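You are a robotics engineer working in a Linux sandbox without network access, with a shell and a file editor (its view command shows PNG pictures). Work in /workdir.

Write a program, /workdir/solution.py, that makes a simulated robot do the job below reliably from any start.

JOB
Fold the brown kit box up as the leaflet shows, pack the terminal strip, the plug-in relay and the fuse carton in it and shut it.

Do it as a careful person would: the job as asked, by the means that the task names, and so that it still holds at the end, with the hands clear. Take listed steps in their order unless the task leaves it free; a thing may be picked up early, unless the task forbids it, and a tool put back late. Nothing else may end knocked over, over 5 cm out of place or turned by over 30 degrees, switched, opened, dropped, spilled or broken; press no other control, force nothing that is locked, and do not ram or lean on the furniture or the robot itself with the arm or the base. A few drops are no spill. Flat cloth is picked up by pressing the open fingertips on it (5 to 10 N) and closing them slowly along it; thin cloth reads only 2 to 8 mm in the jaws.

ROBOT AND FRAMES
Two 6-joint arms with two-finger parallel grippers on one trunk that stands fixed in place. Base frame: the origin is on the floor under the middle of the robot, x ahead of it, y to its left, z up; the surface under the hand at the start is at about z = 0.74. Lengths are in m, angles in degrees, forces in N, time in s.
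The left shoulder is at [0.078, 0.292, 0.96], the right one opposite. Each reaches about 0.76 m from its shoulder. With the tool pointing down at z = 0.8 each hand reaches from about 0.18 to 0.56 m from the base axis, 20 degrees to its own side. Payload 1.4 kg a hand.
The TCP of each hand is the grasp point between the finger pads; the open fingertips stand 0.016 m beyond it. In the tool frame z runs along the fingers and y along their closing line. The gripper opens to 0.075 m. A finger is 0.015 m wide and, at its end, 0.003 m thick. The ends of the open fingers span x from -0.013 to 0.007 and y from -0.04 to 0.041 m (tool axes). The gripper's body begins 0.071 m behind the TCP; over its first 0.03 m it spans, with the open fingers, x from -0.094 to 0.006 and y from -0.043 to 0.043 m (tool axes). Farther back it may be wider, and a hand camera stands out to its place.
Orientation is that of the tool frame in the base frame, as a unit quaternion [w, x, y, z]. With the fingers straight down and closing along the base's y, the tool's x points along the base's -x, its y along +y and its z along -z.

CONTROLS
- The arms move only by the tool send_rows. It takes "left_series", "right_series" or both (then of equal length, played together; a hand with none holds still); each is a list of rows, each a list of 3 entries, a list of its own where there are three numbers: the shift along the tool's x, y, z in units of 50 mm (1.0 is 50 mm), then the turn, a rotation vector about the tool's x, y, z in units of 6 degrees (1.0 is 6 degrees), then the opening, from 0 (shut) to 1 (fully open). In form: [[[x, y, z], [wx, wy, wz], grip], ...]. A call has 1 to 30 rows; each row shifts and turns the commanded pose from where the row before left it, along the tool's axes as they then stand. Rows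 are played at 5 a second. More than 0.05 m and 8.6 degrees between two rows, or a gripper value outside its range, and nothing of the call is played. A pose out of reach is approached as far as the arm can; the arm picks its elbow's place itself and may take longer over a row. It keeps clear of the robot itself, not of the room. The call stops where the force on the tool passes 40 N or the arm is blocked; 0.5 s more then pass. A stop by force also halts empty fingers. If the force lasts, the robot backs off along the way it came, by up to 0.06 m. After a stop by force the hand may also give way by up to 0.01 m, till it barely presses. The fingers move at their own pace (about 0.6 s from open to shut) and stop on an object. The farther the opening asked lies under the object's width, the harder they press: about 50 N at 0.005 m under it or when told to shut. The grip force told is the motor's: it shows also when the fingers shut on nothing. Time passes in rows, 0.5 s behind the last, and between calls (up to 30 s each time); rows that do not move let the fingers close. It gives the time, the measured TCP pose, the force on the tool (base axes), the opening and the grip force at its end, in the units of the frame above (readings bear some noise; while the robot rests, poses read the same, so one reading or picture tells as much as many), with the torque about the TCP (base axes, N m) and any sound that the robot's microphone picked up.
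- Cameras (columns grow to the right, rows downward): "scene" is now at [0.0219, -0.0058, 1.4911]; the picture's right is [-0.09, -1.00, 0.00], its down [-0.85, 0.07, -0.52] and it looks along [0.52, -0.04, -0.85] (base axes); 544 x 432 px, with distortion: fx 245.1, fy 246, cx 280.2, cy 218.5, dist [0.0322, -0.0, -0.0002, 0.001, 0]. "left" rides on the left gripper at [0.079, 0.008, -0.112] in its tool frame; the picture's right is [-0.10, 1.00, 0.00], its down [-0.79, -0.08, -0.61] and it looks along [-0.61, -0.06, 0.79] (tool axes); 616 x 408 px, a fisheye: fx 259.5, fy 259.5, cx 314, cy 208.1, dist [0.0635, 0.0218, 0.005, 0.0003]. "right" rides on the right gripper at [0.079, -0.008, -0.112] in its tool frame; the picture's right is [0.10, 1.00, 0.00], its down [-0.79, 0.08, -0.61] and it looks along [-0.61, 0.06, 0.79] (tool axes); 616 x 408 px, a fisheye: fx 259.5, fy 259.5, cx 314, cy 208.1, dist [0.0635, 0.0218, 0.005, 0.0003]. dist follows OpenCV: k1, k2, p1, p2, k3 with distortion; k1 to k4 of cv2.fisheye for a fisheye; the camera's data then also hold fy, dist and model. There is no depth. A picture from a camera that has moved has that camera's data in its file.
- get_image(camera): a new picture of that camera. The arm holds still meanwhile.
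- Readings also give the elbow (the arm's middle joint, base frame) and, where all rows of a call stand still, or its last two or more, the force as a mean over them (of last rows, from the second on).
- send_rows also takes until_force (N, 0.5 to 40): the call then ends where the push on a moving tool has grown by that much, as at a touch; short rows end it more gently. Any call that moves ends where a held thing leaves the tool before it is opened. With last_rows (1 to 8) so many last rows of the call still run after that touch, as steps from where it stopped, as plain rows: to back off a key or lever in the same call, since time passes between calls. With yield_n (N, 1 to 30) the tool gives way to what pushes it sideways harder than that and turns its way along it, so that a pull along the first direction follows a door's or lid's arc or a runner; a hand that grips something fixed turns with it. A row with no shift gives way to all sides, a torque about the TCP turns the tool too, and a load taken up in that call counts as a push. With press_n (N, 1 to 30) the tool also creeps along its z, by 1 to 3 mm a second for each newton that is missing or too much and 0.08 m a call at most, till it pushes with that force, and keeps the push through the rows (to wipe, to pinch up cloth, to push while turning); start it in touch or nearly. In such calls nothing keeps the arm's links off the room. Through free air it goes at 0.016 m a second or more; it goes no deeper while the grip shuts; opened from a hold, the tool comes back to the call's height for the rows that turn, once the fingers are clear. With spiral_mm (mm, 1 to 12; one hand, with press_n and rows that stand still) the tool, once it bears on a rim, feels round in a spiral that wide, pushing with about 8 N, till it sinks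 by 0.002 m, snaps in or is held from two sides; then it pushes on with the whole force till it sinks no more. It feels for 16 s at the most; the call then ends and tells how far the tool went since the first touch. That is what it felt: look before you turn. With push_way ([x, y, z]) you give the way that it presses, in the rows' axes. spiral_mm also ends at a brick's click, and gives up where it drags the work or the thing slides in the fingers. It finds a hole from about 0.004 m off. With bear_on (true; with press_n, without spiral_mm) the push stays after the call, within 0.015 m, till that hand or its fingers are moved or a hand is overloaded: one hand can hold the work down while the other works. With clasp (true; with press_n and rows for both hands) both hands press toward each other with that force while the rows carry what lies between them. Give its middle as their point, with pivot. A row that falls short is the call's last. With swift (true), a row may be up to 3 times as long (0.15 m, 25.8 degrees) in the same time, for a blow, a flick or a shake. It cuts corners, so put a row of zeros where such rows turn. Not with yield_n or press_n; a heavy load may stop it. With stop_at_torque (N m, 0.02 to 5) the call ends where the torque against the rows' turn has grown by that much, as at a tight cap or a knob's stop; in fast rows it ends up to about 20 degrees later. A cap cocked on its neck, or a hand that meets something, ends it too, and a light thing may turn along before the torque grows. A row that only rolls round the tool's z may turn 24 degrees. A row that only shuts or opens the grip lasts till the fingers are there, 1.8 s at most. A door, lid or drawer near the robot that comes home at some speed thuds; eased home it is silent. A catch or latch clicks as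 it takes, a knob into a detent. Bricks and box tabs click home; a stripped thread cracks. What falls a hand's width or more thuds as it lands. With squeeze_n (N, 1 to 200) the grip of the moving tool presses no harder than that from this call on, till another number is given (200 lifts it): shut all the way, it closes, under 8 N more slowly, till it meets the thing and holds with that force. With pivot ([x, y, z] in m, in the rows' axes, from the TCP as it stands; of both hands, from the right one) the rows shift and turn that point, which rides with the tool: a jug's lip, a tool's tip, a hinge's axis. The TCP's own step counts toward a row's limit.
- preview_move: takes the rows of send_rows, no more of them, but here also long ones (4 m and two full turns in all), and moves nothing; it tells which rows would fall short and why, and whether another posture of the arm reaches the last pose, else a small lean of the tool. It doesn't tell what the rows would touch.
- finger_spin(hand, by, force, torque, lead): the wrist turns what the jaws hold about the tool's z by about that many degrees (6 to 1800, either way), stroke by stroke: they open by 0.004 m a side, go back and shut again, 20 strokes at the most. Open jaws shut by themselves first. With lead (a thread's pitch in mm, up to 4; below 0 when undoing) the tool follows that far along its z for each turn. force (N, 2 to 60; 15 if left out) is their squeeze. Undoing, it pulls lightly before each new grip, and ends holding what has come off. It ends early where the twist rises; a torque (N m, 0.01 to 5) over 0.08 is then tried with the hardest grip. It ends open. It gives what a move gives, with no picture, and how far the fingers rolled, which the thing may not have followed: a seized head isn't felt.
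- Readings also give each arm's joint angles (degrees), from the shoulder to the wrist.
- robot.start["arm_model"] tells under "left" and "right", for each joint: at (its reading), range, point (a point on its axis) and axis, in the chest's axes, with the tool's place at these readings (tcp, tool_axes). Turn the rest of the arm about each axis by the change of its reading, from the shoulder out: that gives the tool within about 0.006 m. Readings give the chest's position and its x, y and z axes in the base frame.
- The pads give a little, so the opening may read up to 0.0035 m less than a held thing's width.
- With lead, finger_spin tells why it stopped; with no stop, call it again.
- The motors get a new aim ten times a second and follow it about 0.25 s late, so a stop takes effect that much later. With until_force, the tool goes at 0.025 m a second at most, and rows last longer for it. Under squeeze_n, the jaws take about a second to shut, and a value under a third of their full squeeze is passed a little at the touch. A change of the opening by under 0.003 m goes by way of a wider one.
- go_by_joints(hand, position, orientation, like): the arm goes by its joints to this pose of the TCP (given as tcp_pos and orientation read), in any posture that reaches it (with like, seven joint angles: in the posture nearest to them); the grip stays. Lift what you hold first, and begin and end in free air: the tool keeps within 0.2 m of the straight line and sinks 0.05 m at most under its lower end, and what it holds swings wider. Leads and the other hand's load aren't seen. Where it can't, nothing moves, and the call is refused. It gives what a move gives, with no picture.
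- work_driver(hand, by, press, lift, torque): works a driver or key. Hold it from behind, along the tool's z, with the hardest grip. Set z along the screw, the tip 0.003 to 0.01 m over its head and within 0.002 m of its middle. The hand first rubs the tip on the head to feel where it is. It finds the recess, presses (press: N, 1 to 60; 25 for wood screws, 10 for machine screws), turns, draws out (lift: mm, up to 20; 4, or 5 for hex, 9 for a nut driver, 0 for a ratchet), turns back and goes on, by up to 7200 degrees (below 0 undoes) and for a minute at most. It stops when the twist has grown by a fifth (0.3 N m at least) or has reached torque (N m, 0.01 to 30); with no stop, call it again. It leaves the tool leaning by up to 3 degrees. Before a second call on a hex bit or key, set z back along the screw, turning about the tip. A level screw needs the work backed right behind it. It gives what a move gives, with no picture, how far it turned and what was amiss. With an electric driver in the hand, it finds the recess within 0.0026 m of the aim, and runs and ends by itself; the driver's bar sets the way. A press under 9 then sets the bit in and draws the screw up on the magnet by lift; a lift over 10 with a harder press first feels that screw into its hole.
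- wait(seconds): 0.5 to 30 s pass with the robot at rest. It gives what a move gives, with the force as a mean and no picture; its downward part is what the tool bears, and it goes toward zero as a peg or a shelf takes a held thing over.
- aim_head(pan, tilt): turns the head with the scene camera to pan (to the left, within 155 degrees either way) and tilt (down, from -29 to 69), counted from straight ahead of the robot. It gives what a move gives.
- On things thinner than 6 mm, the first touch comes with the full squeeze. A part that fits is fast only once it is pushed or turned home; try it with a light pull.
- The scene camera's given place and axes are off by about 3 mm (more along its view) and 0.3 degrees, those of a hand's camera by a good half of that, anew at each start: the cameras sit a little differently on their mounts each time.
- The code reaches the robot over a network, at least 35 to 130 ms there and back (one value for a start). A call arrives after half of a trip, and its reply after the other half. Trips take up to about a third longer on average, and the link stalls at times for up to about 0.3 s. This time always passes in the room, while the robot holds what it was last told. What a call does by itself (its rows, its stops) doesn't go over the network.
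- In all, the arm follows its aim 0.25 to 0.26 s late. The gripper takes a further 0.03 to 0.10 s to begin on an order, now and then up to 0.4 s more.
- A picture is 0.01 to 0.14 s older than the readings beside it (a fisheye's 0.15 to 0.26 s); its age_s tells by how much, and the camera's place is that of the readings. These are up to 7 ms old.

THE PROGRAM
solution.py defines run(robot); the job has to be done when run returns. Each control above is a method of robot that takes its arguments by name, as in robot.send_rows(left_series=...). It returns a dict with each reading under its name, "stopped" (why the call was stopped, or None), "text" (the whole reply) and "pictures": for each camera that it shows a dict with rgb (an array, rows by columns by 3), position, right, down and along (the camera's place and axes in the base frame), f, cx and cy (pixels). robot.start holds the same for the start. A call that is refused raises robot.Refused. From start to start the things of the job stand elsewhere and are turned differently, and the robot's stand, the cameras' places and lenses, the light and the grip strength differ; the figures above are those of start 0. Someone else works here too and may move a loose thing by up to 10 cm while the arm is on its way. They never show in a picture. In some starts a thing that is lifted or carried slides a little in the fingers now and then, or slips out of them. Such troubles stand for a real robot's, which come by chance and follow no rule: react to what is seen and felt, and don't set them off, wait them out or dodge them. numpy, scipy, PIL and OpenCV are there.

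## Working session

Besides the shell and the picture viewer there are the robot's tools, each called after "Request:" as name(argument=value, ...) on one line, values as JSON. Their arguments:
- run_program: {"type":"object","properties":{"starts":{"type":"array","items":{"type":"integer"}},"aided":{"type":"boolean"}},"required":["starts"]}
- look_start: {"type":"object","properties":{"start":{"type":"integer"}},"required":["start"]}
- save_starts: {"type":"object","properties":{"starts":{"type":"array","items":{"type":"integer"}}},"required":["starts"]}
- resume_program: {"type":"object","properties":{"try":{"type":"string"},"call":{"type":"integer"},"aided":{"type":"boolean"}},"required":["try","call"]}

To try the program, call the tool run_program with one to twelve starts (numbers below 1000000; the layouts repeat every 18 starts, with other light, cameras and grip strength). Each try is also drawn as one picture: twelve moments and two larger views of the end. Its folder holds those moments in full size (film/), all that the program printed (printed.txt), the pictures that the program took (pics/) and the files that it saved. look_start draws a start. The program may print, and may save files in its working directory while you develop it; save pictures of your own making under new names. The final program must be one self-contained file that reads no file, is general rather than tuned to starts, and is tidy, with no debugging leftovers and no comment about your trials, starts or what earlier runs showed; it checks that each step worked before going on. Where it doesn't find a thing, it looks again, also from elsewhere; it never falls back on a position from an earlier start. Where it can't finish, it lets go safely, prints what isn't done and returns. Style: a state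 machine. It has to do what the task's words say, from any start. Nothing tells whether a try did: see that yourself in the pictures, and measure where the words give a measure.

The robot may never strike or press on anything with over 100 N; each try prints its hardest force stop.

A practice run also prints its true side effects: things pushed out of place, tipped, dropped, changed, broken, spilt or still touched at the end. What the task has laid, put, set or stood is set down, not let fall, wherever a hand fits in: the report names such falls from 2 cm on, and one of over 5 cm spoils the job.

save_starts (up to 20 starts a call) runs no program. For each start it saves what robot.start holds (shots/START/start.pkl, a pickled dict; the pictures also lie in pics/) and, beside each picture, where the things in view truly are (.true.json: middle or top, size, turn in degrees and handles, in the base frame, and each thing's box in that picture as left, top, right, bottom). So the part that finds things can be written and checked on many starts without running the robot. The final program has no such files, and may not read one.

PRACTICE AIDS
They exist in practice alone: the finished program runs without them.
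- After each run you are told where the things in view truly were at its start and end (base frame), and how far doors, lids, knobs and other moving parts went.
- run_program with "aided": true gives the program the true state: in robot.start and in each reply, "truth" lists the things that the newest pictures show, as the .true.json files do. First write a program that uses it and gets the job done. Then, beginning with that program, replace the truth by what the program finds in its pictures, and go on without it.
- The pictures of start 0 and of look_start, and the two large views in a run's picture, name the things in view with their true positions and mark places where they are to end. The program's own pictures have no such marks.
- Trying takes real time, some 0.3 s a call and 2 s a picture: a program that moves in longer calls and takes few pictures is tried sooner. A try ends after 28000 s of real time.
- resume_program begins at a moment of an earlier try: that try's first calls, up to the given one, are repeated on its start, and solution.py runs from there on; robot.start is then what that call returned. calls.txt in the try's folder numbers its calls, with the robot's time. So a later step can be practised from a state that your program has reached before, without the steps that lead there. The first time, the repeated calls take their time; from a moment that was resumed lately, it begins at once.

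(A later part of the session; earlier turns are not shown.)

```bash
cd /workdir; cat > w/lib0.py <<'E'
import numpy as np, cv2, time, pickle
from scipy.spatial.transform import Rotation as Rot
def q2R(q): return Rot.from_quat([q[1],q[2],q[3],q[0]]).as_matrix()
def R2q(R):
    x,y,z,w=Rot.from_matrix(R).as_quat(); return [w,x,y,z]
DOWN=np.diag([-1.,1,-1])
def rz(d): return Rot.from_euler('z',d,degrees=True).as_matrix()
def ry(d): return Rot.from_euler('y',d,degrees=True).as_matrix()
def rx(d): return Rot.from_euler('x',d,degrees=True).as_matrix()
def rows_to(p0,R0,p1,R1,grip,step=0.04,ang=8):
    rv=Rot.from_matrix(R0.T@R1).as_rotvec()
    n=int(max(1,np.ceil(np.linalg.norm(p1-p0)/step),np.ceil(np.degrees(np.linalg.norm(rv))/ang)))
    rows=[];R=R0
    for i in range(n):
        rows.append([(R.T@(p1-p0)/n/0.05).tolist(),(np.degrees(rv)/n/6).tolist(),grip])
        R=R@Rot.from_rotvec(rv/n).as_matrix()
    return rows
def pose(r,h): return np.array(r[h+'_tcp_pos']),q2R(r[h+'_orientation'])
E
cat w/lib0.py > solution.py; cat >> solution.py <<'E'
def run(robot):
    r=robot.start
    def go(h,p,R,g=1):
        nonlocal r
        p0,R0=pose(r,h)
        r=robot.send_rows(**{h+'_series':rows_to(p0,R0,np.array(p,float),R,g)})
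        print(r['text']); print(list(r.keys()), list(r['pictures'].keys()))
    go('right',[0.30,-0.40,0.98],DOWN)
    go('left',[0.30,0.45,0.98],DOWN)
    x=robot.get_image(camera='scene'); print(x['text'])
    go('left',[0.40,0.12,0.92],DOWN)
    robot.get_image(camera='left')
    go('left',[0.60,0.10,0.95],ry(-50)@DOWN)
    robot.get_image(camera='left')
    go('left',[0.68,0.10,1.0],ry(-60)@DOWN)
    robot.get_image(camera='left')
    go('left',[0.70,0.0,1.0],ry(-60)@DOWN)
    robot.get_image(camera='left')
E
```

```text
(no output)
```

Request:
run_program(starts=[0], aided=true)

```text
start 0: the program ran to its end; ended at 12 s after 11 calls; force stops 0; side effects: none; picture: runs/002_start0/film.png
truly, at the start (base frame, m): brown kit box middle [0.431, 0.054, 0.741], turned -157.0 degrees; terminal strip middle [0.384, 0.279, 0.75], turned -168.0 degrees; brown kit box inside top [0.432, 0.052, 0.743], turned -157.0 degrees; plug-in relay middle [0.653, 0.136, 0.75], turned -153.0 degrees; fuse carton middle [0.504, -0.406, 0.75], turned -38.0 degrees; brown kit box right back ear middle [0.365, -0.088, 0.741], turned to 0.0 degrees (shut 90.0, open 0.0); brown kit box right side middle [0.325, 0.009, 0.741], turned to 0.0 degrees (shut 90.0, open 0.0); brown kit box right lid wing middle [0.415, -0.18, 0.741], turned to 0.0 degrees (shut 90.0, open 0.0); brown kit box back wall middle [0.472, -0.044, 0.741], turned to -0.0 degrees (shut 90.0, open 0.0); brown kit box right front ear middle [0.283, 0.109, 0.741], turned to -0.0 degrees (shut 90.0, open 0.0); brown kit box inner wall middle [0.37, 0.202, 0.741], turned to 0.0 degrees (shut 90.0, open 0.0); brown kit box wall top middle [0.38, 0.177, 0.741], turned to -0.0 degrees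 (shut 90.0, open 0.0); brown kit box front wall middle [0.391, 0.152, 0.741], turned to -0.0 degrees (shut 90.0, open 0.0); brown kit box lid middle [0.511, -0.136, 0.741], turned to 0.0 degrees (shut 90.0, open 0.0); brown kit box lid flap middle [0.548, -0.225, 0.741], turned to 0.0 degrees (shut 90.0, open 0.0); brown kit box left front ear middle [0.496, 0.198, 0.741], turned to -0.0 degrees (shut 90.0, open 0.0)
truly, at the end (base frame, m): brown kit box middle [0.431, 0.054, 0.741], turned -157.0 degrees; terminal strip middle [0.384, 0.279, 0.75], turned -168.0 degrees; brown kit box inside top [0.432, 0.052, 0.743], turned -157.0 degrees; plug-in relay middle [0.653, 0.136, 0.75], turned -153.0 degrees; fuse carton middle [0.504, -0.406, 0.75], turned -38.0 degrees; leaflet middle [0.816, -0.017, 0.873], turned -90.0 degrees; brown kit box left back ear middle [0.578, 0.001, 0.741], turned to 0.0 degrees (shut 90.0, open 0.0); brown kit box left side middle [0.538, 0.099, 0.741], turned to 0.0 degrees (shut 90.0, open 0.0); brown kit box left lid wing middle [0.609, -0.098, 0.741], turned to 0.0 degrees (shut 90.0, open 0.0); brown kit box left front ear middle [0.496, 0.198, 0.741], turned to -0.0 degrees (shut 90.0, open 0.0); brown kit box back wall middle [0.472, -0.044, 0.741], turned to -0.0 degrees (shut 90.0, open 0.0); brown kit box right lid wing middle [0.415, -0.18, 0.741], turned to 0.0 degrees (shut 90.0, open 0.0); brown kit box lid middle [0.511, -0.136, 0.741], turned to 0.0 degrees (shut 90.0, open 0.0); brown kit box front wall middle [0.391, 0.152, 0.741], turned to -0.0 degrees (shut 90.0, open 0.0); brown kit box lid flap middle [0.548, -0.225, 0.741], turned to 0.0 degrees (shut 90.0, open 0.0); brown kit box wall top middle [0.38, 0.177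, 0.741], turned to -0.0 degrees (shut 90.0, open 0.0)
truly, parts that move: brown kit box right back ear turns from 90 (shut) to 0 (open) degrees: 0 at the start, 0 to 0 on the way, 0 at the end; brown kit box right side turns from 90 (shut) to 0 (open) degrees: 0 at the start, 0 to 0 on the way, 0 at the end; brown kit box right lid wing turns from 90 (shut) to 0 (open) degrees: 0 at the start, 0 to 0 on the way, 0 at the end; brown kit box back wall turns from 90 (shut) to 0 (open) degrees: -0 at the start, -0 to -0 on the way, -0 at the end; brown kit box right front ear turns from 90 (shut) to 0 (open) degrees: -0 at the start, -0 to -0 on the way, -0 at the end; brown kit box inner wall turns from 90 (shut) to 0 (open) degrees: 0 at the start, 0 to 0 on the way, 0 at the end; brown kit box wall top turns from 90 (shut) to 0 (open) degrees: -0 at the start, -0 to -0 on the way, -0 at the end; brown kit box front wall turns from 90 (shut) to 0 (open) degrees: -0 at the start, -0 to -0 on the way, -0 at the end
749
left_gripper_force: 0.0
left_joint angles: [22.5, 50.5, 0.0, 46.5, 24.9, 109.3, 11.4]
left_elbow: [0.2672, 0.214, 1.128]
right_tcp_pos: [0.2983, -0.4023, 0.981]
right_orientation: [0.003, 0.0, 1.0, -0.005]
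right_force: [-2.3, 1.2, 0.1]
right_moment: [-0.03, 0.01, -0.01]
right_finger_gap: 0.0749
right_gripper_force: 0.1
right_joint angles: [-19.7, 5.7, 0.0, 98.3, 75.5, 90.4, -19.7]
right_elbow: [0.1031, -0.315, 1.223]
left joints allow a turn about the tool's z of: [130.0, -100.0]
chest position: [-0.0001, 0.0001, 0.96]
chest axes: [[1.0, 0.0, 0.0], [0.0, 1.0, 0.0], [0.0, 0.0, 1.0]]
head pan, tilt: [-4.9, 58.7]
['stopped', 'text', 'time', 'left_tcp_pos', 'left_orientation', 'left_force', 'left_moment', 'left_finger_gap', 'left_gripper_force', 'left_joint angles', 'left_elbow', 'right_tcp_pos', 'right_orientation', 'right_force', 'right_moment', 'right_finger_gap', 'right_gripper_force', 'right_joint angles', 'right_elbow', "left joints allow a turn about the tool's z of", 'chest position', 'chest axes', 'head pan, tilt', 'truth', 'pictures'] []
time: 11.6
left_tcp_pos: [0.6905, 0.0663, 1.0039]
left_orientation: [0.509, -0.002, 0.861, 0.001]
left_force: [-4.6, 2.2, -0.4]
left_moment: [-0.01, -0.09, -0.06]
left_finger_gap: 0.0749
left_gripper_force: 0.0
left_joint angles: [24.8, 63.7, 0.0, 20.6, 37.0, 111.8, 12.7]
left_elbow: [0.2931, 0.1919, 1.0769]
left hand out of reach, approached as far as the arm can: row 2 (row 2: the arm is stretched; short by 0.03 m and 0.0 degrees)
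right_tcp_pos: [0.2983, -0.4023, 0.981]
right_orientation: [0.003, -0.001, 1.0, -0.005]
right_force: [-2.0, 0.7, -1.2]
right_moment: [0.0, -0.05, 0.03]
right_finger_gap: 0.0749
right_gripper_force: 0.2
right_joint angles: [-19.6, 5.7, 0.0, 98.3, 75.5, 90.4, -19.7]
right_elbow: [0.1031, -0.315, 1.223]
left joints allow a turn about the tool's z of: [0.0, -100.0]
chest position: [-0.0001, 0.0001, 0.96]
chest axes: [[1.0, 0.0, 0.0], [0.0, 1.0, 0.0], [0.0, 0.0, 1.0]]
head pan, tilt: [-4.9, 58.7]
['stopped', 'text', 'time', 'left_tcp_pos', 'left_orientation', 'left_force', 'left_moment', 'left_finger_gap', 'left_gripper_force', 'left_joint angles', 'left_elbow', 'left hand out of reach, approached as far as the arm can', 'right_tcp_pos', 'right_orientation', 'right_force', 'right_moment', 'right_finger_gap', 'right_gripper_force', 'right_joint angles', 'right_elbow', "left joints allow a turn about the tool's z of", 'chest position', 'chest axes', 'head pan, tilt', 'truth', 'pictures'] []
```

```bash
cd /workdir; ls -R runs/002_start0; cat runs/002_start0/calls.txt | cut -c1-300; head -60 runs/002_start0/printed.txt
```

```text
runs/002_start0:
calls.txt
film
film.png
pics
printed.txt
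solution.py

runs/002_start0/film:
00_0s.png
01_0s.png
02_4s.png
03_4s.png
04_4s.png
05_4s.png
06_11s.png
07_11s.png
08_11s.png
09_11s.png
10_12s.png
11_12s.png

runs/002_start0/pics:
000_left.json
000_left.png
000_right.json
000_right.png
000_scene.json
000_scene.png
003_scene.json
003_scene.png
005_left.json
005_left.png
007_left.json
007_left.png
010_left.json
010_left.png
012_left.json
012_left.png
1 2.4 s send_rows
2 4.4 s send_rows
3 4.5 s get_image
4 7.1 s send_rows
5 7.2 s get_image
6 9.2 s send_rows
7 9.2 s get_image
8 10.5 s send_rows
9 10.6 s get_image
10 11.6 s send_rows
11 11.7 s get_image
time: 2.4
left_tcp_pos: [0.2818, 0.1783, 0.9997]
left_orientation: [0.001, 0.0, 1.0, -0.005]
left_force: [0.2, -0.3, -0.4]
left_moment: [-0.04, -0.01, 0.01]
left_finger_gap: 0.0749
left_gripper_force: 0.0
left_joint angles: [24.3, 4.2, 0.0, 95.8, 79.7, 89.5, 24.3]
left_elbow: [0.096, 0.284, 1.223]
right_tcp_pos: [0.2982, -0.4018, 0.9807]
right_orientation: [0.003, -0.001, 1.0, -0.005]
right_force: [-1.4, 0.3, 0.1]
right_moment: [-0.04, -0.04, 0.0]
right_finger_gap: 0.0749
right_gripper_force: 0.0
right_joint angles: [-19.5, 5.6, 0.0, 98.4, 75.5, 90.5, -19.7]
right_elbow: [0.1031, -0.315, 1.223]
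right joints allow a turn about the tool's z of: [150.0, -100.0]
chest position: [-0.0001, 0.0001, 0.96]
chest axes: [[1.0, 0.0, 0.0], [0.0, 1.0, 0.0], [0.0, 0.0, 1.0]]
head pan, tilt: [-4.9, 58.7]
['stopped', 'text', 'time', 'left_tcp_pos', 'left_orientation', 'left_force', 'left_moment', 'left_finger_gap', 'left_gripper_force', 'left_joint angles', 'left_elbow', 'right_tcp_pos', 'right_orientation', 'right_force', 'right_moment', 'right_finger_gap', 'right_gripper_force', 'right_joint angles', 'right_elbow', "right joints allow a turn about the tool's z of", 'chest position', 'chest axes', 'head pan, tilt', 'truth', 'pictures'] []
time: 4.4
left_tcp_pos: [0.2972, 0.4495, 0.9812]
left_orientation: [-0.004, 0.0, 1.0, 0.003]
left_force: [-3.2, -1.6, -2.4]
left_moment: [0.01, 0.01, 0.05]
left_finger_gap: 0.0749
left_gripper_force: 0.0
left_joint angles: [-27.7, 10.3, 0.0, 93.2, 76.8, 90.5, -27.7]
left_elbow: [0.1201, 0.3311, 1.2201]
right_tcp_pos: [0.2981, -0.4021, 0.9809]
right_orientation: [0.003, -0.001, 1.0, -0.005]
right_force: [-1.0, 1.0, -0.1]
right_moment: [-0.04, -0.03, -0.02]
right_finger_gap: 0.0749
right_gripper_force: 0.0
right_joint angles: [-19.6, 5.6, 0.0, 98.4, 75.5, 90.4, -19.7]
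right_elbow: [0.1031, -0.315, 1.223]
left joints allow a turn about the tool's z of: [90.0, -150.0]
chest position: [-0.0001, 0.0001, 0.96]
chest axes: [[1.0, 0.0, 0.0], [0.0, 1.0, 0.0], [0.0, 0.0, 1.0]]
head pan, tilt: [-4.9, 58.7]
['stopped', 'text', 'time', 'left_tcp_pos', 'left_orientation', 'left_force', 'left_moment', 'left_finger_gap', 'left_gripper_force', 'left_joint angles', 'left_elbow', 'right_tcp_pos', 'right_orientation', 'right_force', 'right_moment', 'right_finger_gap', 'right_gripper_force', 'right_joint angles', 'right_elbow', "left joints allow a turn about the tool's z of", 'chest position', 'chest axes', 'head pan, tilt', 'truth', 'pictures'] []
taken
time: 7.1
left_tcp_pos: [0.4001, 0.1218, 0.9256]
left_orientation: [0.005, 0.001, 1.0, -0.008]
left_force: [0.4, 0.2, -0.5]
left_moment: [-0.03, 0.01, -0.02]
left_finger_gap: 0.0749
left_gripper_force: 0.0
left_joint angles: [24.7, 34.0, 0.0, 72.6, 72.4, 89.5, 24.6]
left_elbow: [0.2119, 0.2298, 1.1791]
right_tcp_pos: [0.2982, -0.4023, 0.9809]
right_orientation: [0.003, -0.001, 1.0, -0.005]
right_force: [-1.7, 0.9, -1.2]
right_moment: [-0.01, -0.01, 0.0]
right_finger_gap: 0.0749
right_gripper_force: 0.1
```

View /workdir/runs/002_start0/film.png

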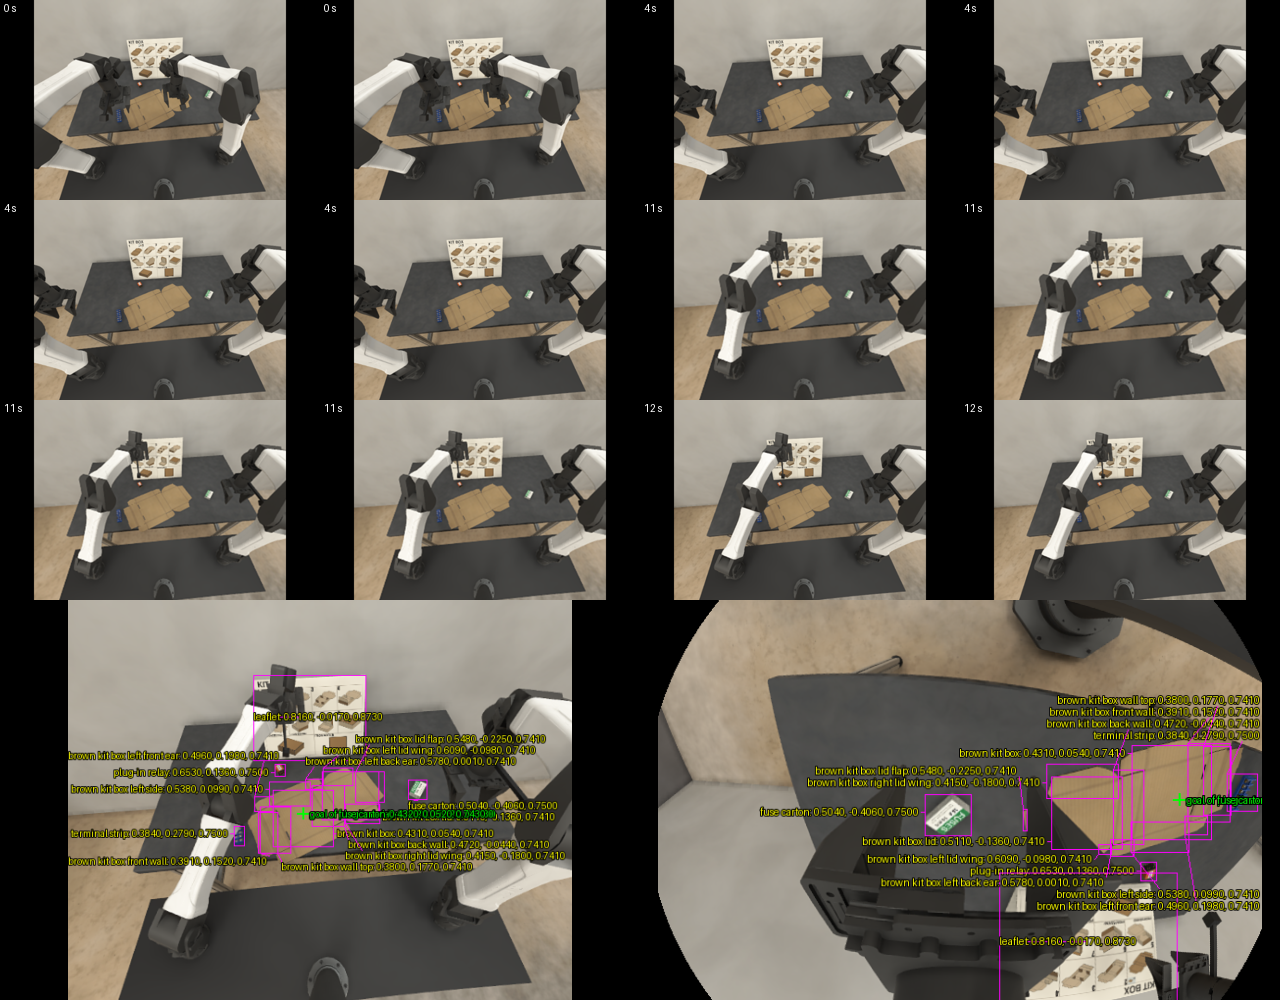

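```bash
cd /workdir; python3 -c "
import cv2,numpy as np
d='runs/002_start0/pics/'
ims=[cv2.rotate(cv2.imread(d+n+'_left.png'),cv2.ROTATE_180) for n in ['005','007','010','012']]
cv2.imwrite('w/m.png',cv2.resize(np.vstack([np.hstack(ims[:2]),np.hstack(ims[2:])]),None,fx=1.5,fy=1.5,interpolation=cv2.INTER_CUBIC))
im=cv2.imread(d+'003_scene.png')[70:300,150:400]
cv2.imwrite('w/leaf.png',cv2.resize(im,None,fx=5,fy=5,interpolation=cv2.INTER_CUBIC))
"
```

```text
(no output)
```

View /workdir/w/m.png

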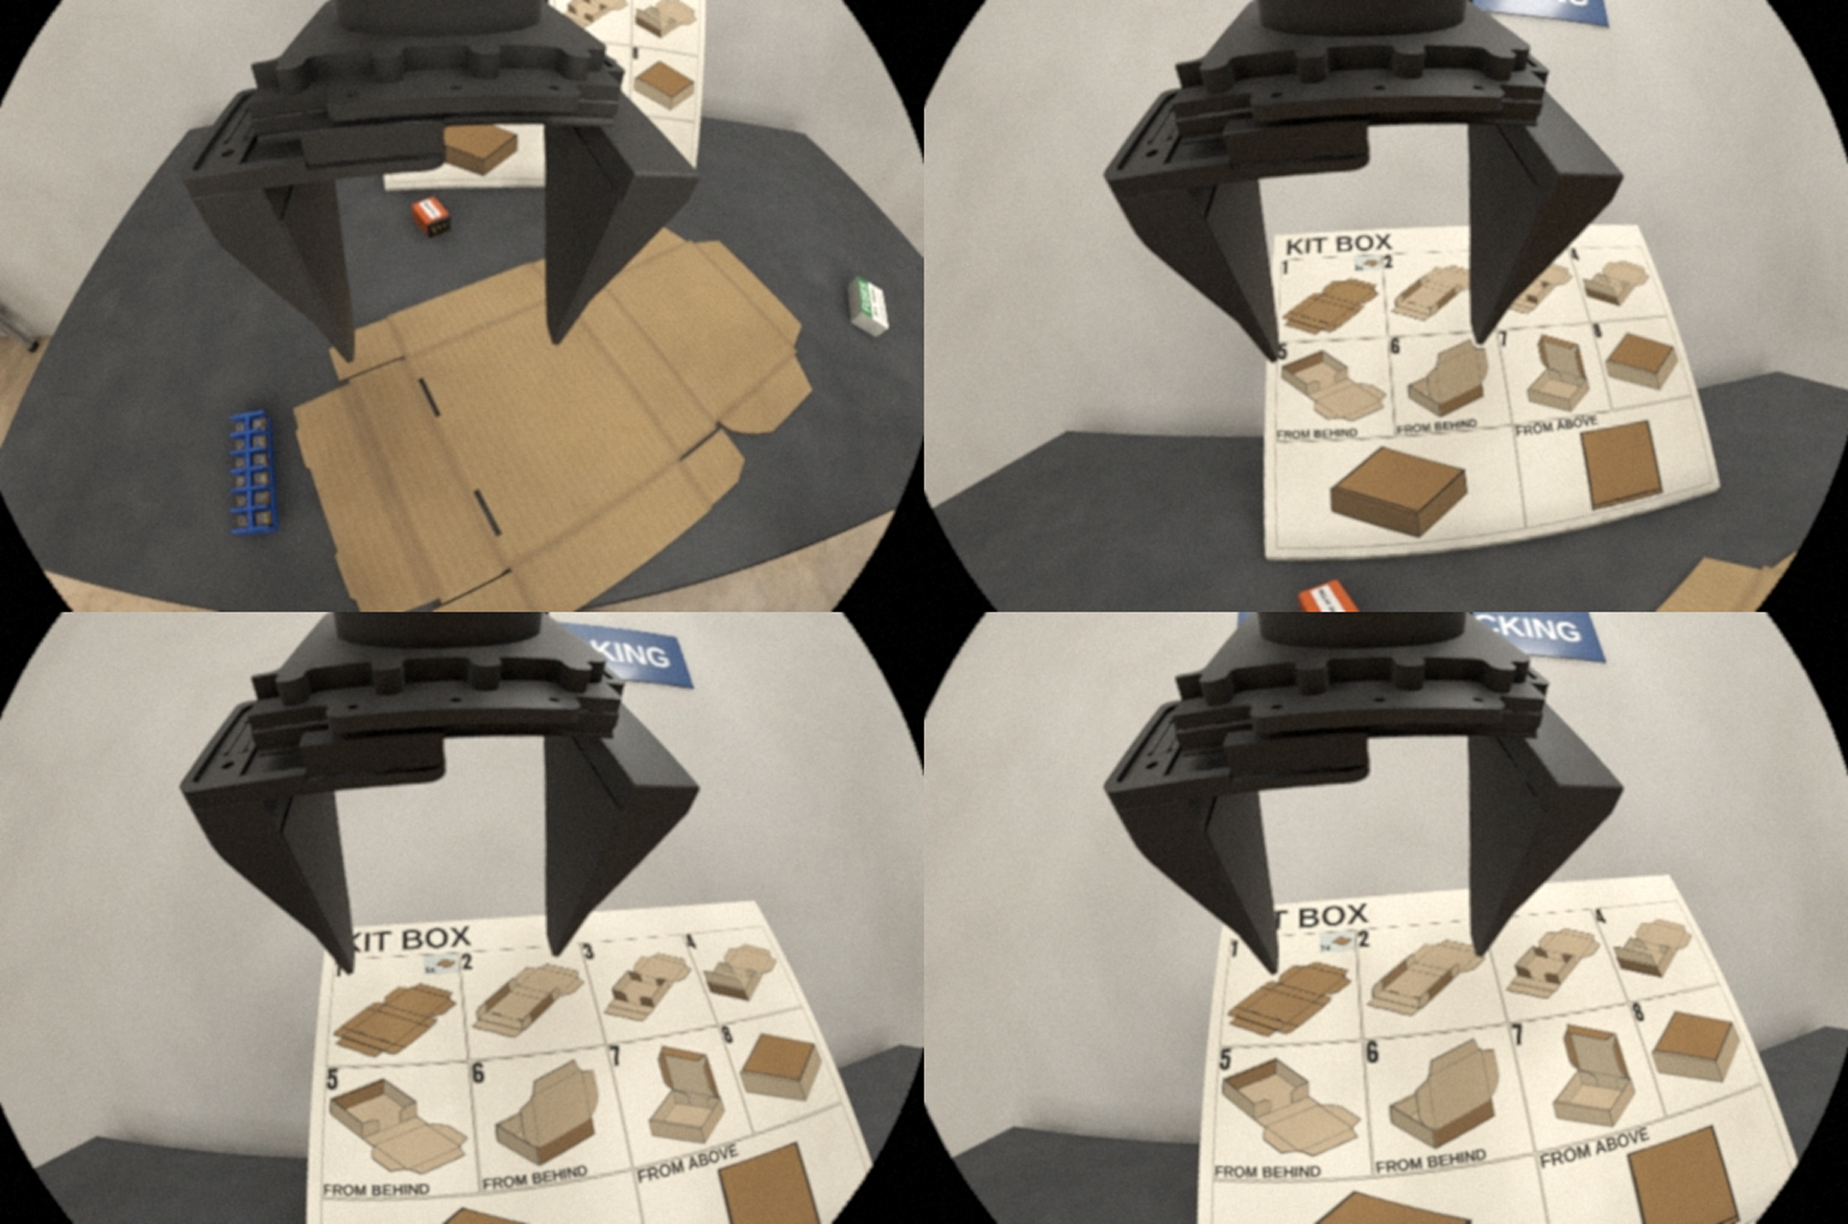

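View /workdir/w/leaf.png

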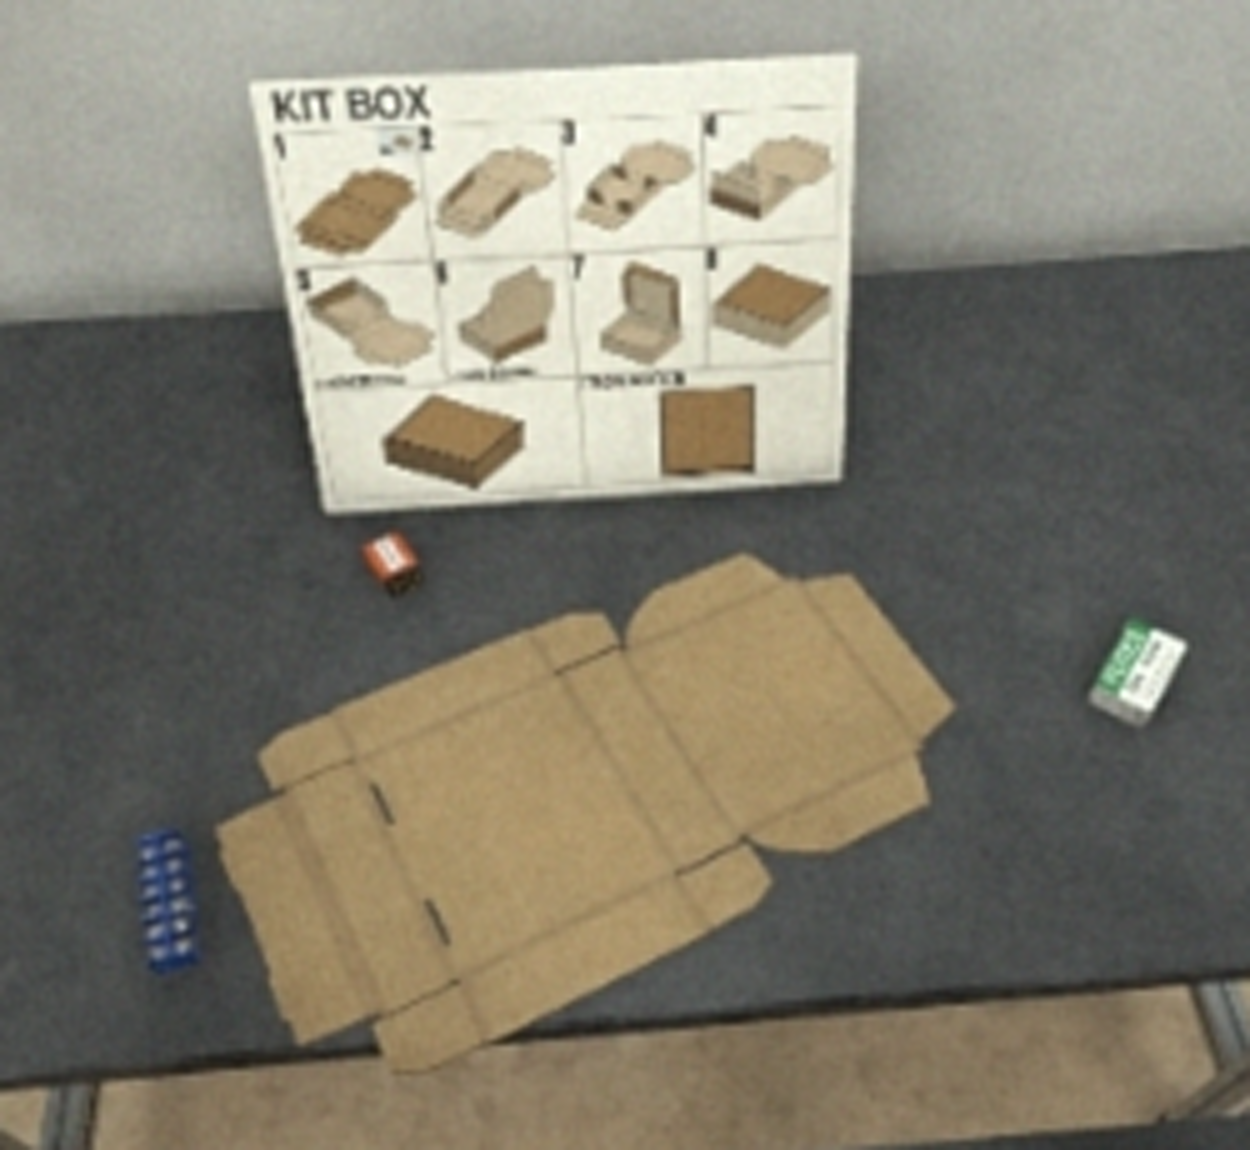

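```bash
cd /workdir; python3 -c "
import cv2,numpy as np
d='runs/002_start0/pics/'
im=cv2.rotate(cv2.imread(d+'012_left.png'),cv2.ROTATE_180)[190:400,190:570]
cv2.imwrite('w/leaf.png',cv2.resize(im,None,fx=4.5,fy=4.5,interpolation=cv2.INTER_LANCZOS4))
"
```

```text
(no output)
```

View /workdir/w/leaf.png

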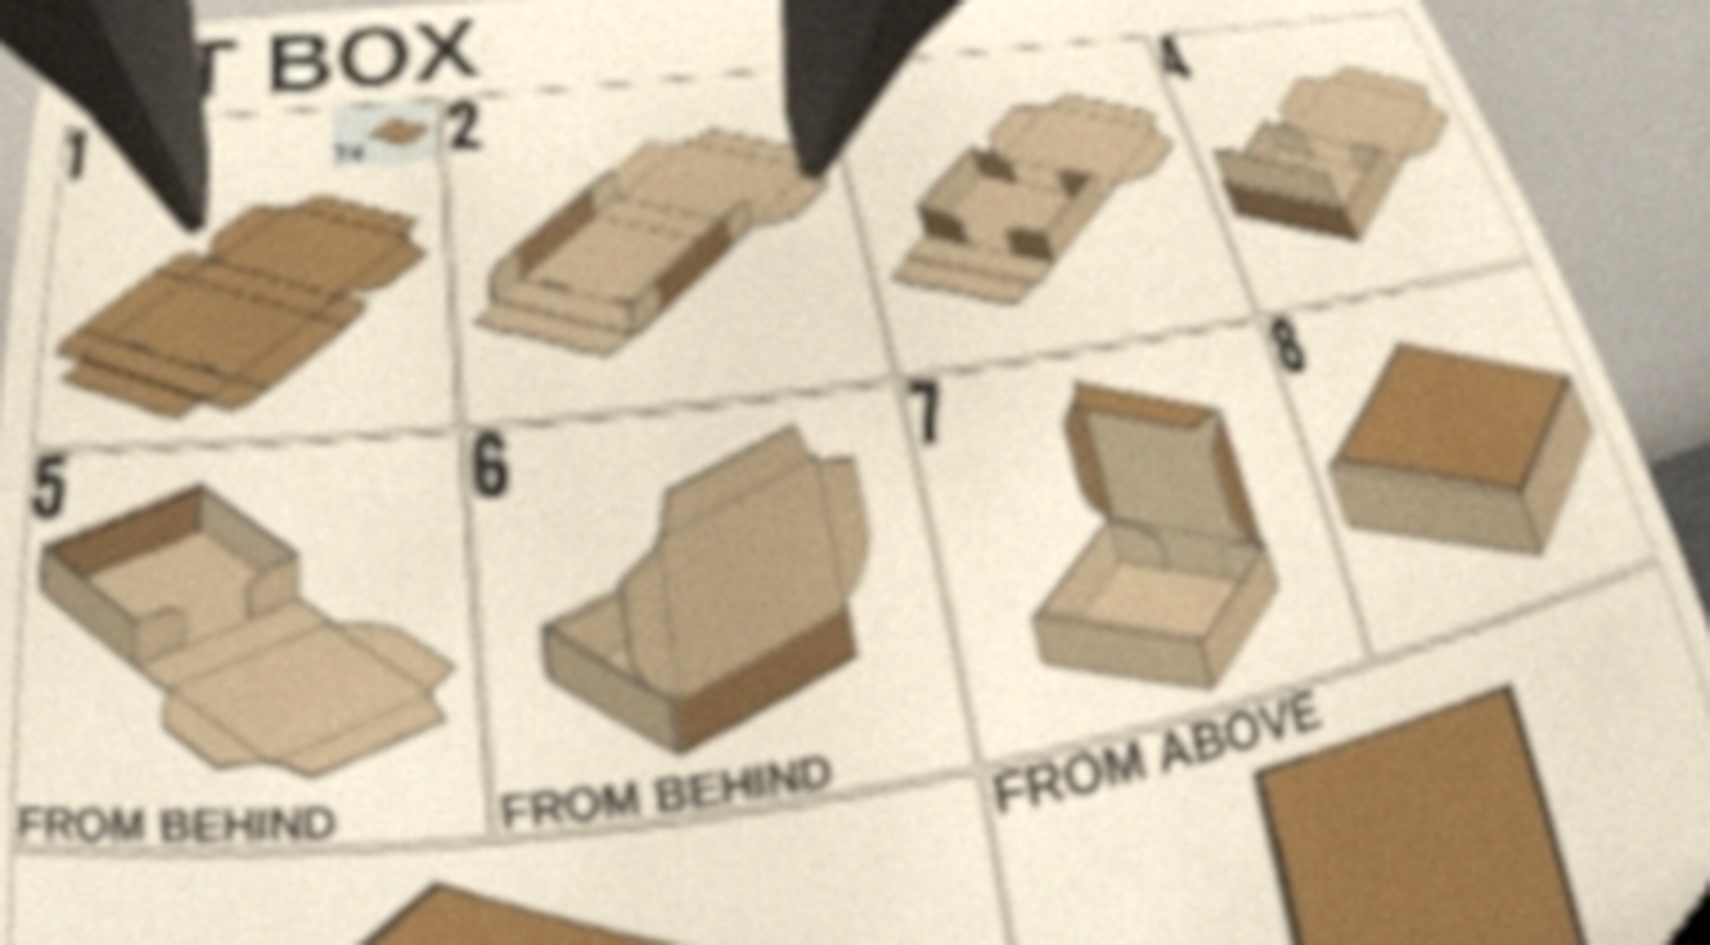

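```bash
cd /workdir; cat > w/cam.py <<'E'
import numpy as np, cv2, json
def loadpic(path):
    d=json.load(open(path.replace('.png','.json')))
    for k in ['position','right','down','along','dist']: d[k]=np.array(d[k],float)
    d['rgb']=cv2.imread(path)[:,:,::-1].copy()
    return d
def camT(p):
    R=np.stack([p['right'],p['down'],p['along']],1); U,_,V=np.linalg.svd(R)
    T=np.eye(4);T[:3,:3]=U@V;T[:3,3]=p['position'];return T
def lens(p,X):
    k=p['dist']
    if p['model']=='fisheye':
        r=np.hypot(X[...,0],X[...,1])+1e-12; t=np.arctan2(r,X[...,2]); t2=t*t
        s=t*(1+t2*(k[0]+t2*(k[1]+t2*(k[2]+t2*k[3]))))/r
        x,y=X[...,0]*s,X[...,1]*s
    else:
        a,b=X[...,0]/X[...,2],X[...,1]/X[...,2]; r2=a*a+b*b
        g=1+r2*(k[0]+r2*(k[1]+r2*k[4]))
        x=a*g+2*k[2]*a*b+k[3]*(r2+2*a*a); y=b*g+k[2]*(r2+2*b*b)+2*k[3]*a*b
    return np.stack([p['f']*x+p['cx'],p['fy']*y+p['cy']],-1)
def proj(p,P,T=None):
    if T is None: T=camT(p)
    return lens(p,(P-T[:3,3])@T[:3,:3])
def boxT(c,yaw):
    a=np.radians(yaw);T=np.eye(4);T[:2,:2]=[[np.cos(a),-np.sin(a)],[np.sin(a),np.cos(a)]];T[:3,3]=[c[0],c[1],0.74];return T
def rectify(p,B,res=0.0005,ur=(-0.16,0.16),vr=(-0.21,0.35),z=0.003,T=None):
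    u=np.arange(ur[0],ur[1],res);v=np.arange(vr[0],vr[1],res)
    V,U=np.meshgrid(v,u)
    P=np.stack([U,V,np.full_like(U,z)],-1)@B[:3,:3].T+B[:3,3]
    uv=proj(p,P,T).astype(np.float32)
    return cv2.remap(p['rgb'],uv[...,0],uv[...,1],cv2.INTER_CUBIC)
E
cat w/lib0.py > solution.py; cat >> solution.py <<'E'
def run(robot):
    r=robot.start
    t0=time.time()
    def go(h,p,R,g=1):
        nonlocal r
        p0,R0=pose(r,h)
        rows=rows_to(p0,R0,np.array(p,float),R,g)
        for i in range(0,len(rows),30):
            r=robot.send_rows(**{h+'_series':rows[i:i+30]})
        p1,R1=pose(r,h)
        print(h,r['time'],r['stopped'],np.round((p1-p)*1000,1),np.round(np.degrees(Rot.from_matrix(R1@R.T).as_rotvec()),1),r[h+'_force'],r[h+'_joint angles'],round(time.time()-t0,1))
    go('right',[0.30,-0.40,0.98],DOWN)
    go('left',[0.30,0.45,0.98],DOWN)
    robot.get_image(camera='scene')
    for p,R in [([0.46,0.20,0.86],DOWN),([0.55,0.20,0.85],ry(30)@DOWN),([0.48,0.12,0.82],ry(30)@DOWN),([0.42,0.18,0.80],ry(30)@DOWN),([0.50,0.08,0.88],ry(30)@DOWN),([0.43,0.05,0.83],rz(-70)@DOWN)]:
        go('left',p,R); robot.get_image(camera='left')
    go('left',[0.30,0.45,0.98],DOWN)
    for p,R in [([0.50,-0.15,0.86],DOWN),([0.53,-0.18,0.85],ry(25)@DOWN),([0.45,-0.15,0.80],ry(30)@DOWN),([0.45,-0.05,0.83],ry(30)@DOWN)]:
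        go('right',p,R); robot.get_image(camera='right')
    go('right',[0.40,-0.2,0.95],DOWN)
    go('left',[0.40,0.05,0.90],DOWN)
    go('right',[0.40,-0.10,0.86],rx(50)@rz(90)@DOWN)
    robot.get_image(camera='right'); robot.get_image(camera='scene')
    go('left',[0.40,0.05,0.87],rz(-90)@DOWN)
    robot.get_image(camera='right'); robot.get_image(camera='scene')
    go('left',[0.40,0.05,0.87],rz(-90)@DOWN,0)
    robot.get_image(camera='right'); robot.get_image(camera='left')
    go('left',[0.40,0.05,0.87],rz(0)@DOWN,0)
    robot.get_image(camera='right')
    go('left',[0.40,0.05,0.87],rz(90)@DOWN,1)
    robot.get_image(camera='right')
E
```

```text
(no output)
```

Request:
run_program(starts=[2], aided=true)

```text
start 2: the program ran to its end; ended at 41 s after 39 calls; force stops 0; side effects: none; picture: runs/003_start2/film.png
truly, at the start (base frame, m): brown kit box middle [0.471, 0.077, 0.741], turned -179.0 degrees; terminal strip middle [0.462, 0.348, 0.75], turned 107.0 degrees; brown kit box inside top [0.471, 0.076, 0.743], turned -179.0 degrees; plug-in relay middle [0.613, 0.302, 0.75], turned -148.0 degrees; fuse carton middle [0.542, -0.301, 0.75], turned 33.0 degrees; brown kit box right back ear middle [0.357, -0.029, 0.741], turned to 0.0 degrees (shut 90.0, open 0.0); brown kit box right lid wing middle [0.369, -0.133, 0.741], turned to 0.0 degrees (shut 90.0, open 0.0); brown kit box right front ear middle [0.354, 0.183, 0.741], turned to -0.0 degrees (shut 90.0, open 0.0); brown kit box lid middle [0.474, -0.129, 0.741], turned to 0.0 degrees (shut 90.0, open 0.0); brown kit box back wall middle [0.473, -0.029, 0.741], turned to -0.0 degrees (shut 90.0, open 0.0); brown kit box right side middle [0.356, 0.076, 0.741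], turned to 0.0 degrees (shut 90.0, open 0.0); brown kit box inner wall middle [0.469, 0.237, 0.741], turned to 0.0 degrees (shut 90.0, open 0.0); brown kit box lid flap middle [0.475, -0.225, 0.741], turned to 0.0 degrees (shut 90.0, open 0.0); brown kit box wall top middle [0.47, 0.21, 0.741], turned to -0.0 degrees (shut 90.0, open 0.0); brown kit box front wall middle [0.47, 0.183, 0.741], turned to -0.0 degrees (shut 90.0, open 0.0); brown kit box left lid wing middle [0.579, -0.131, 0.741], turned to 0.0 degrees (shut 90.0, open 0.0)
truly, at the end (base frame, m): brown kit box middle [0.471, 0.077, 0.741], turned -179.0 degrees; terminal strip middle [0.462, 0.348, 0.75], turned 107.0 degrees; brown kit box inside top [0.471, 0.076, 0.743], turned -179.0 degrees; plug-in relay middle [0.613, 0.302, 0.75], turned -148.0 degrees; fuse carton middle [0.542, -0.301, 0.75], turned 33.0 degrees; brown kit box right lid wing middle [0.369, -0.133, 0.741], turned to 0.0 degrees (shut 90.0, open 0.0); brown kit box right side middle [0.356, 0.076, 0.741], turned to 0.0 degrees (shut 90.0, open 0.0); brown kit box lid middle [0.474, -0.129, 0.741], turned to 0.0 degrees (shut 90.0, open 0.0); brown kit box right back ear middle [0.357, -0.029, 0.741], turned to 0.0 degrees (shut 90.0, open 0.0); brown kit box back wall middle [0.473, -0.029, 0.741], turned to -0.0 degrees (shut 90.0, open 0.0); brown kit box right front ear middle [0.354, 0.183, 0.741], turned to -0.0 degrees (shut 90.0, open 0.0); brown kit box lid flap middle [0.475, -0.225, 0.741], turned to 0.0 degrees (shut 90.0, open 0.0); brown kit box front wall middle [0.47, 0.183, 0.741], turned to -0.0 degrees (shut 90.0, open 0.0); brown kit box wall top middle [0.47, 0.21, 0.741], turned to -0.0 degrees (shut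 90.0, open 0.0); brown kit box left lid wing middle [0.579, -0.131, 0.741], turned to 0.0 degrees (shut 90.0, open 0.0); brown kit box left side middle [0.587, 0.079, 0.741], turned to 0.0 degrees (shut 90.0, open 0.0)
truly, parts that move: brown kit box right back ear turns from 90 (shut) to 0 (open) degrees: 0 at the start, 0 to 0 on the way, 0 at the end; brown kit box right lid wing turns from 90 (shut) to 0 (open) degrees: 0 at the start, 0 to 0 on the way, 0 at the end; brown kit box right front ear turns from 90 (shut) to 0 (open) degrees: -0 at the start, -0 to -0 on the way, -0 at the end; brown kit box lid turns from 90 (shut) to 0 (open) degrees: 0 at the start, 0 to 0 on the way, 0 at the end; brown kit box back wall turns from 90 (shut) to 0 (open) degrees: -0 at the start, -0 to -0 on the way, -0 at the end; brown kit box right side turns from 90 (shut) to 0 (open) degrees: 0 at the start, 0 to 0 on the way, 0 at the end; brown kit box inner wall turns from 90 (shut) to 0 (open) degrees: 0 at the start, 0 to 0 on the way, 0 at the end; brown kit box lid flap turns from 90 (shut) to 0 (open) degrees: 0 at the start, 0 to 0 on the way, 0 at the end
right 2.5 None [-0.4  2.8  1.8] [-0.3 -0.3 -0.1] [-1.5, 1.3, -0.4] [-18.8, 5.6, 0.0, 98.2, 75.8, 90.2, -18.7] 1.3
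left 4.3 None [-4.4 -2.4 -0.5] [0.1 0.3 0.2] [-2.5, -1.5, -0.8] [-27.7, 9.8, 0.0, 94.1, 76.3, 90.3, -27.5] 2.3
left 6.8 None [2.  1.6 5.8] [-0.3 -0.7 -0.1] [-4.4, 1.3, -0.6] [12.4, 44.5, 0.0, 68.8, 66.0, 89.8, 12.2] 4.6
left 8.0 None [-64.4  -0.3  10.6] [  0.3 -23.3  -0.3] [-5.5, 0.3, -1.3] [11.7, 63.2, 0.0, 37.0, 86.3, 88.9, 11.4] 6.6
left 8.9 None [ 5.4 79.2 39.8] [  0.4 -23.1  -0.3] [-4.4, 0.5, -0.7] [11.8, 63.7, 0.0, 36.5, 86.7, 89.0, 11.5] 8.6
left 9.8 None [58.4 18.1 53.7] [  0.1 -21.1  -0.4] [1.8, -0.2, 0.3] [11.9, 64.3, 0.0, 37.2, 87.3, 88.4, 11.5] 10.5
left 10.8 None [-24.4 117.9 -29.2] [  0.4 -20.4  -0.5] [2.1, -0.5, 0.2] [12.0, 64.4, 0.0, 38.0, 87.2, 88.4, 11.5] 12.4
left 13.3 None [ 0.  -2.7 -6.1] [-0.2  1.5  1.1] [3.7, -2.0, -1.1] [36.9, 56.6, 0.0, 56.6, 67.8, 88.9, -32.0] 14.8
left 16.4 None [ 1.7 -1.6  0.7] [ 0.1 -1.  -0.8] [-2.2, -1.2, -1.4] [-27.6, 10.0, 0.0, 93.3, 75.8, 89.6, -28.3] 18.1
right 18.8 None [-0.4 -0.4  1.8] [ 0.3 -0.2  0.6] [-4.4, -2.3, -0.4] [17.1, 62.3, 0.0, 37.1, 80.3, 89.7, 16.6] 20.1
right 19.9 None [-12.2  35.1  11. ] [  1.6 -27.5   0.1] [-4.6, -1.6, 0.2] [17.0, 68.4, 0.0, 25.0, 83.8, 89.3, 16.6] 22.1
right 20.8 None [60.1  3.4 50.3] [  1.3 -29.9   0. ] [2.2, 0.5, -1.1] [16.9, 69.3, 0.0, 25.9, 84.5, 88.7, 16.5] 23.9
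right 21.8 None [ 52.2 -97.8  18.1] [  0.8 -28.2   0.2] [-4.7, -1.7, -1.5] [17.0, 68.6, 0.0, 28.3, 84.7, 88.8, 16.7] 25.6
right 23.3 None [-1.4  0.   8.9] [ 0.1  2.2 -0.5] [3.7, 1.1, 2.0] [14.3, 30.0, 0.0, 71.8, 80.3, 89.3, 14.7] 27.7
left 26.1 None [1.4 6.  2.4] [-1.1 -0.3 -0.6] [-4.8, 2.6, -0.7] [32.1, 43.2, 0.0, 62.7, 73.2, 89.3, 31.5] 29.2
right 29.3 None [-0.6 -3.2  5.2] [-0.6 -0.7 -0.2] [0.5, -0.2, 1.5] [16.4, 20.3, 0.0, 114.7, 25.9, 43.5, -65.5] 30.8
left 32.5 None [-2.2 -0.3 -3.9] [0.9 1.4 1. ] [1.8, -3.4, -0.3] [40.9, 45.0, 0.0, 68.2, 68.5, 89.8, -48.0] 35.4
left 34.1 None [-1.6 -0.7 -1.1] [ 0.1 -0.2 -0.2] [2.7, -1.7, -0.3] [41.1, 43.0, 0.0, 70.8, 66.1, 90.2, -49.0] 38.3
left 37.3 None [-0.4 -1.9  0.2] [ 0.5  0.2 -1.1] [-0.7, 0.0, -0.7] [33.5, 46.3, 0.0, 64.7, 69.4, 90.2, 32.3] 42.8
left 40.6 None [2.7 1.7 2.2] [-0.3 -0.6 -3.3] [4.8, -2.4, -0.3] [30.6, 31.2, 0.0, 89.5, 58.6, 90.0, 117.3] 46.1
```

```bash
cd /workdir; ls runs runs/*2/pics | grep -v json
```

```text
runs:
002_start0
003_start2

runs/003_start2/pics:
000_left.png
000_right.png
000_scene.png
003_scene.png
005_left.png
007_left.png
009_left.png
012_left.png
014_left.png
016_left.png
020_right.png
022_right.png
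024_right.png
027_right.png
032_right.png
033_scene.png
035_right.png
036_scene.png
038_right.png
039_left.png
041_right.png
044_right.png
```

```bash
cd /workdir; cat > w/mont.py <<'E'
import sys,cv2,numpy as np,glob,os
# usage: mont.py rundir cols scale name1 name2 ... (rot180 for hand cams)
d=sys.argv[1];cols=int(sys.argv[2]);sc=float(sys.argv[3]);names=sys.argv[4:]
if not os.path.isdir(d): d=sorted(glob.glob(f'/workdir/runs/{d}*'))[-1]
fs=[]
allf=sorted(glob.glob(d+'/pics/*.png'))
if not names: fs=[f for f in allf if not os.path.basename(f).startswith('000')]
for n in names:
    if '-' in n:
        a,b=n.split('-'); fs+=[f for f in allf if int(a)<=int(os.path.basename(f).split('_')[0])<=int(b)]
    else: fs+=sorted(glob.glob(d+f'/pics/{n}*.png'))
ims=[]
for f in fs:
    im=cv2.imread(f)
    if 'scene' in f: im=cv2.resize(im[110:314,118:426],(616,408),interpolation=cv2.INTER_CUBIC)
    else: im=cv2.rotate(im,cv2.ROTATE_180)
    im=(255*(im/255.)**0.75).astype(np.uint8)
    im=cv2.resize(im,None,fx=sc,fy=sc,interpolation=cv2.INTER_CUBIC if sc>1 else cv2.INTER_AREA)
    cv2.putText(im,os.path.basename(f)[:-4],(5,18),0,0.6,(0,255,255),2);ims.append(im)
while len(ims)%cols: ims.append(ims[0]*0)
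cv2.imwrite('/workdir/w/m.png',np.vstack([np.hstack(ims[i:i+cols]) for i in range(0,len(ims),cols)]))
E
python3 w/mont.py 003 3 1 005 014 016 027 032 033 035 036 038 039 041 044
```

```text
(no output)
```

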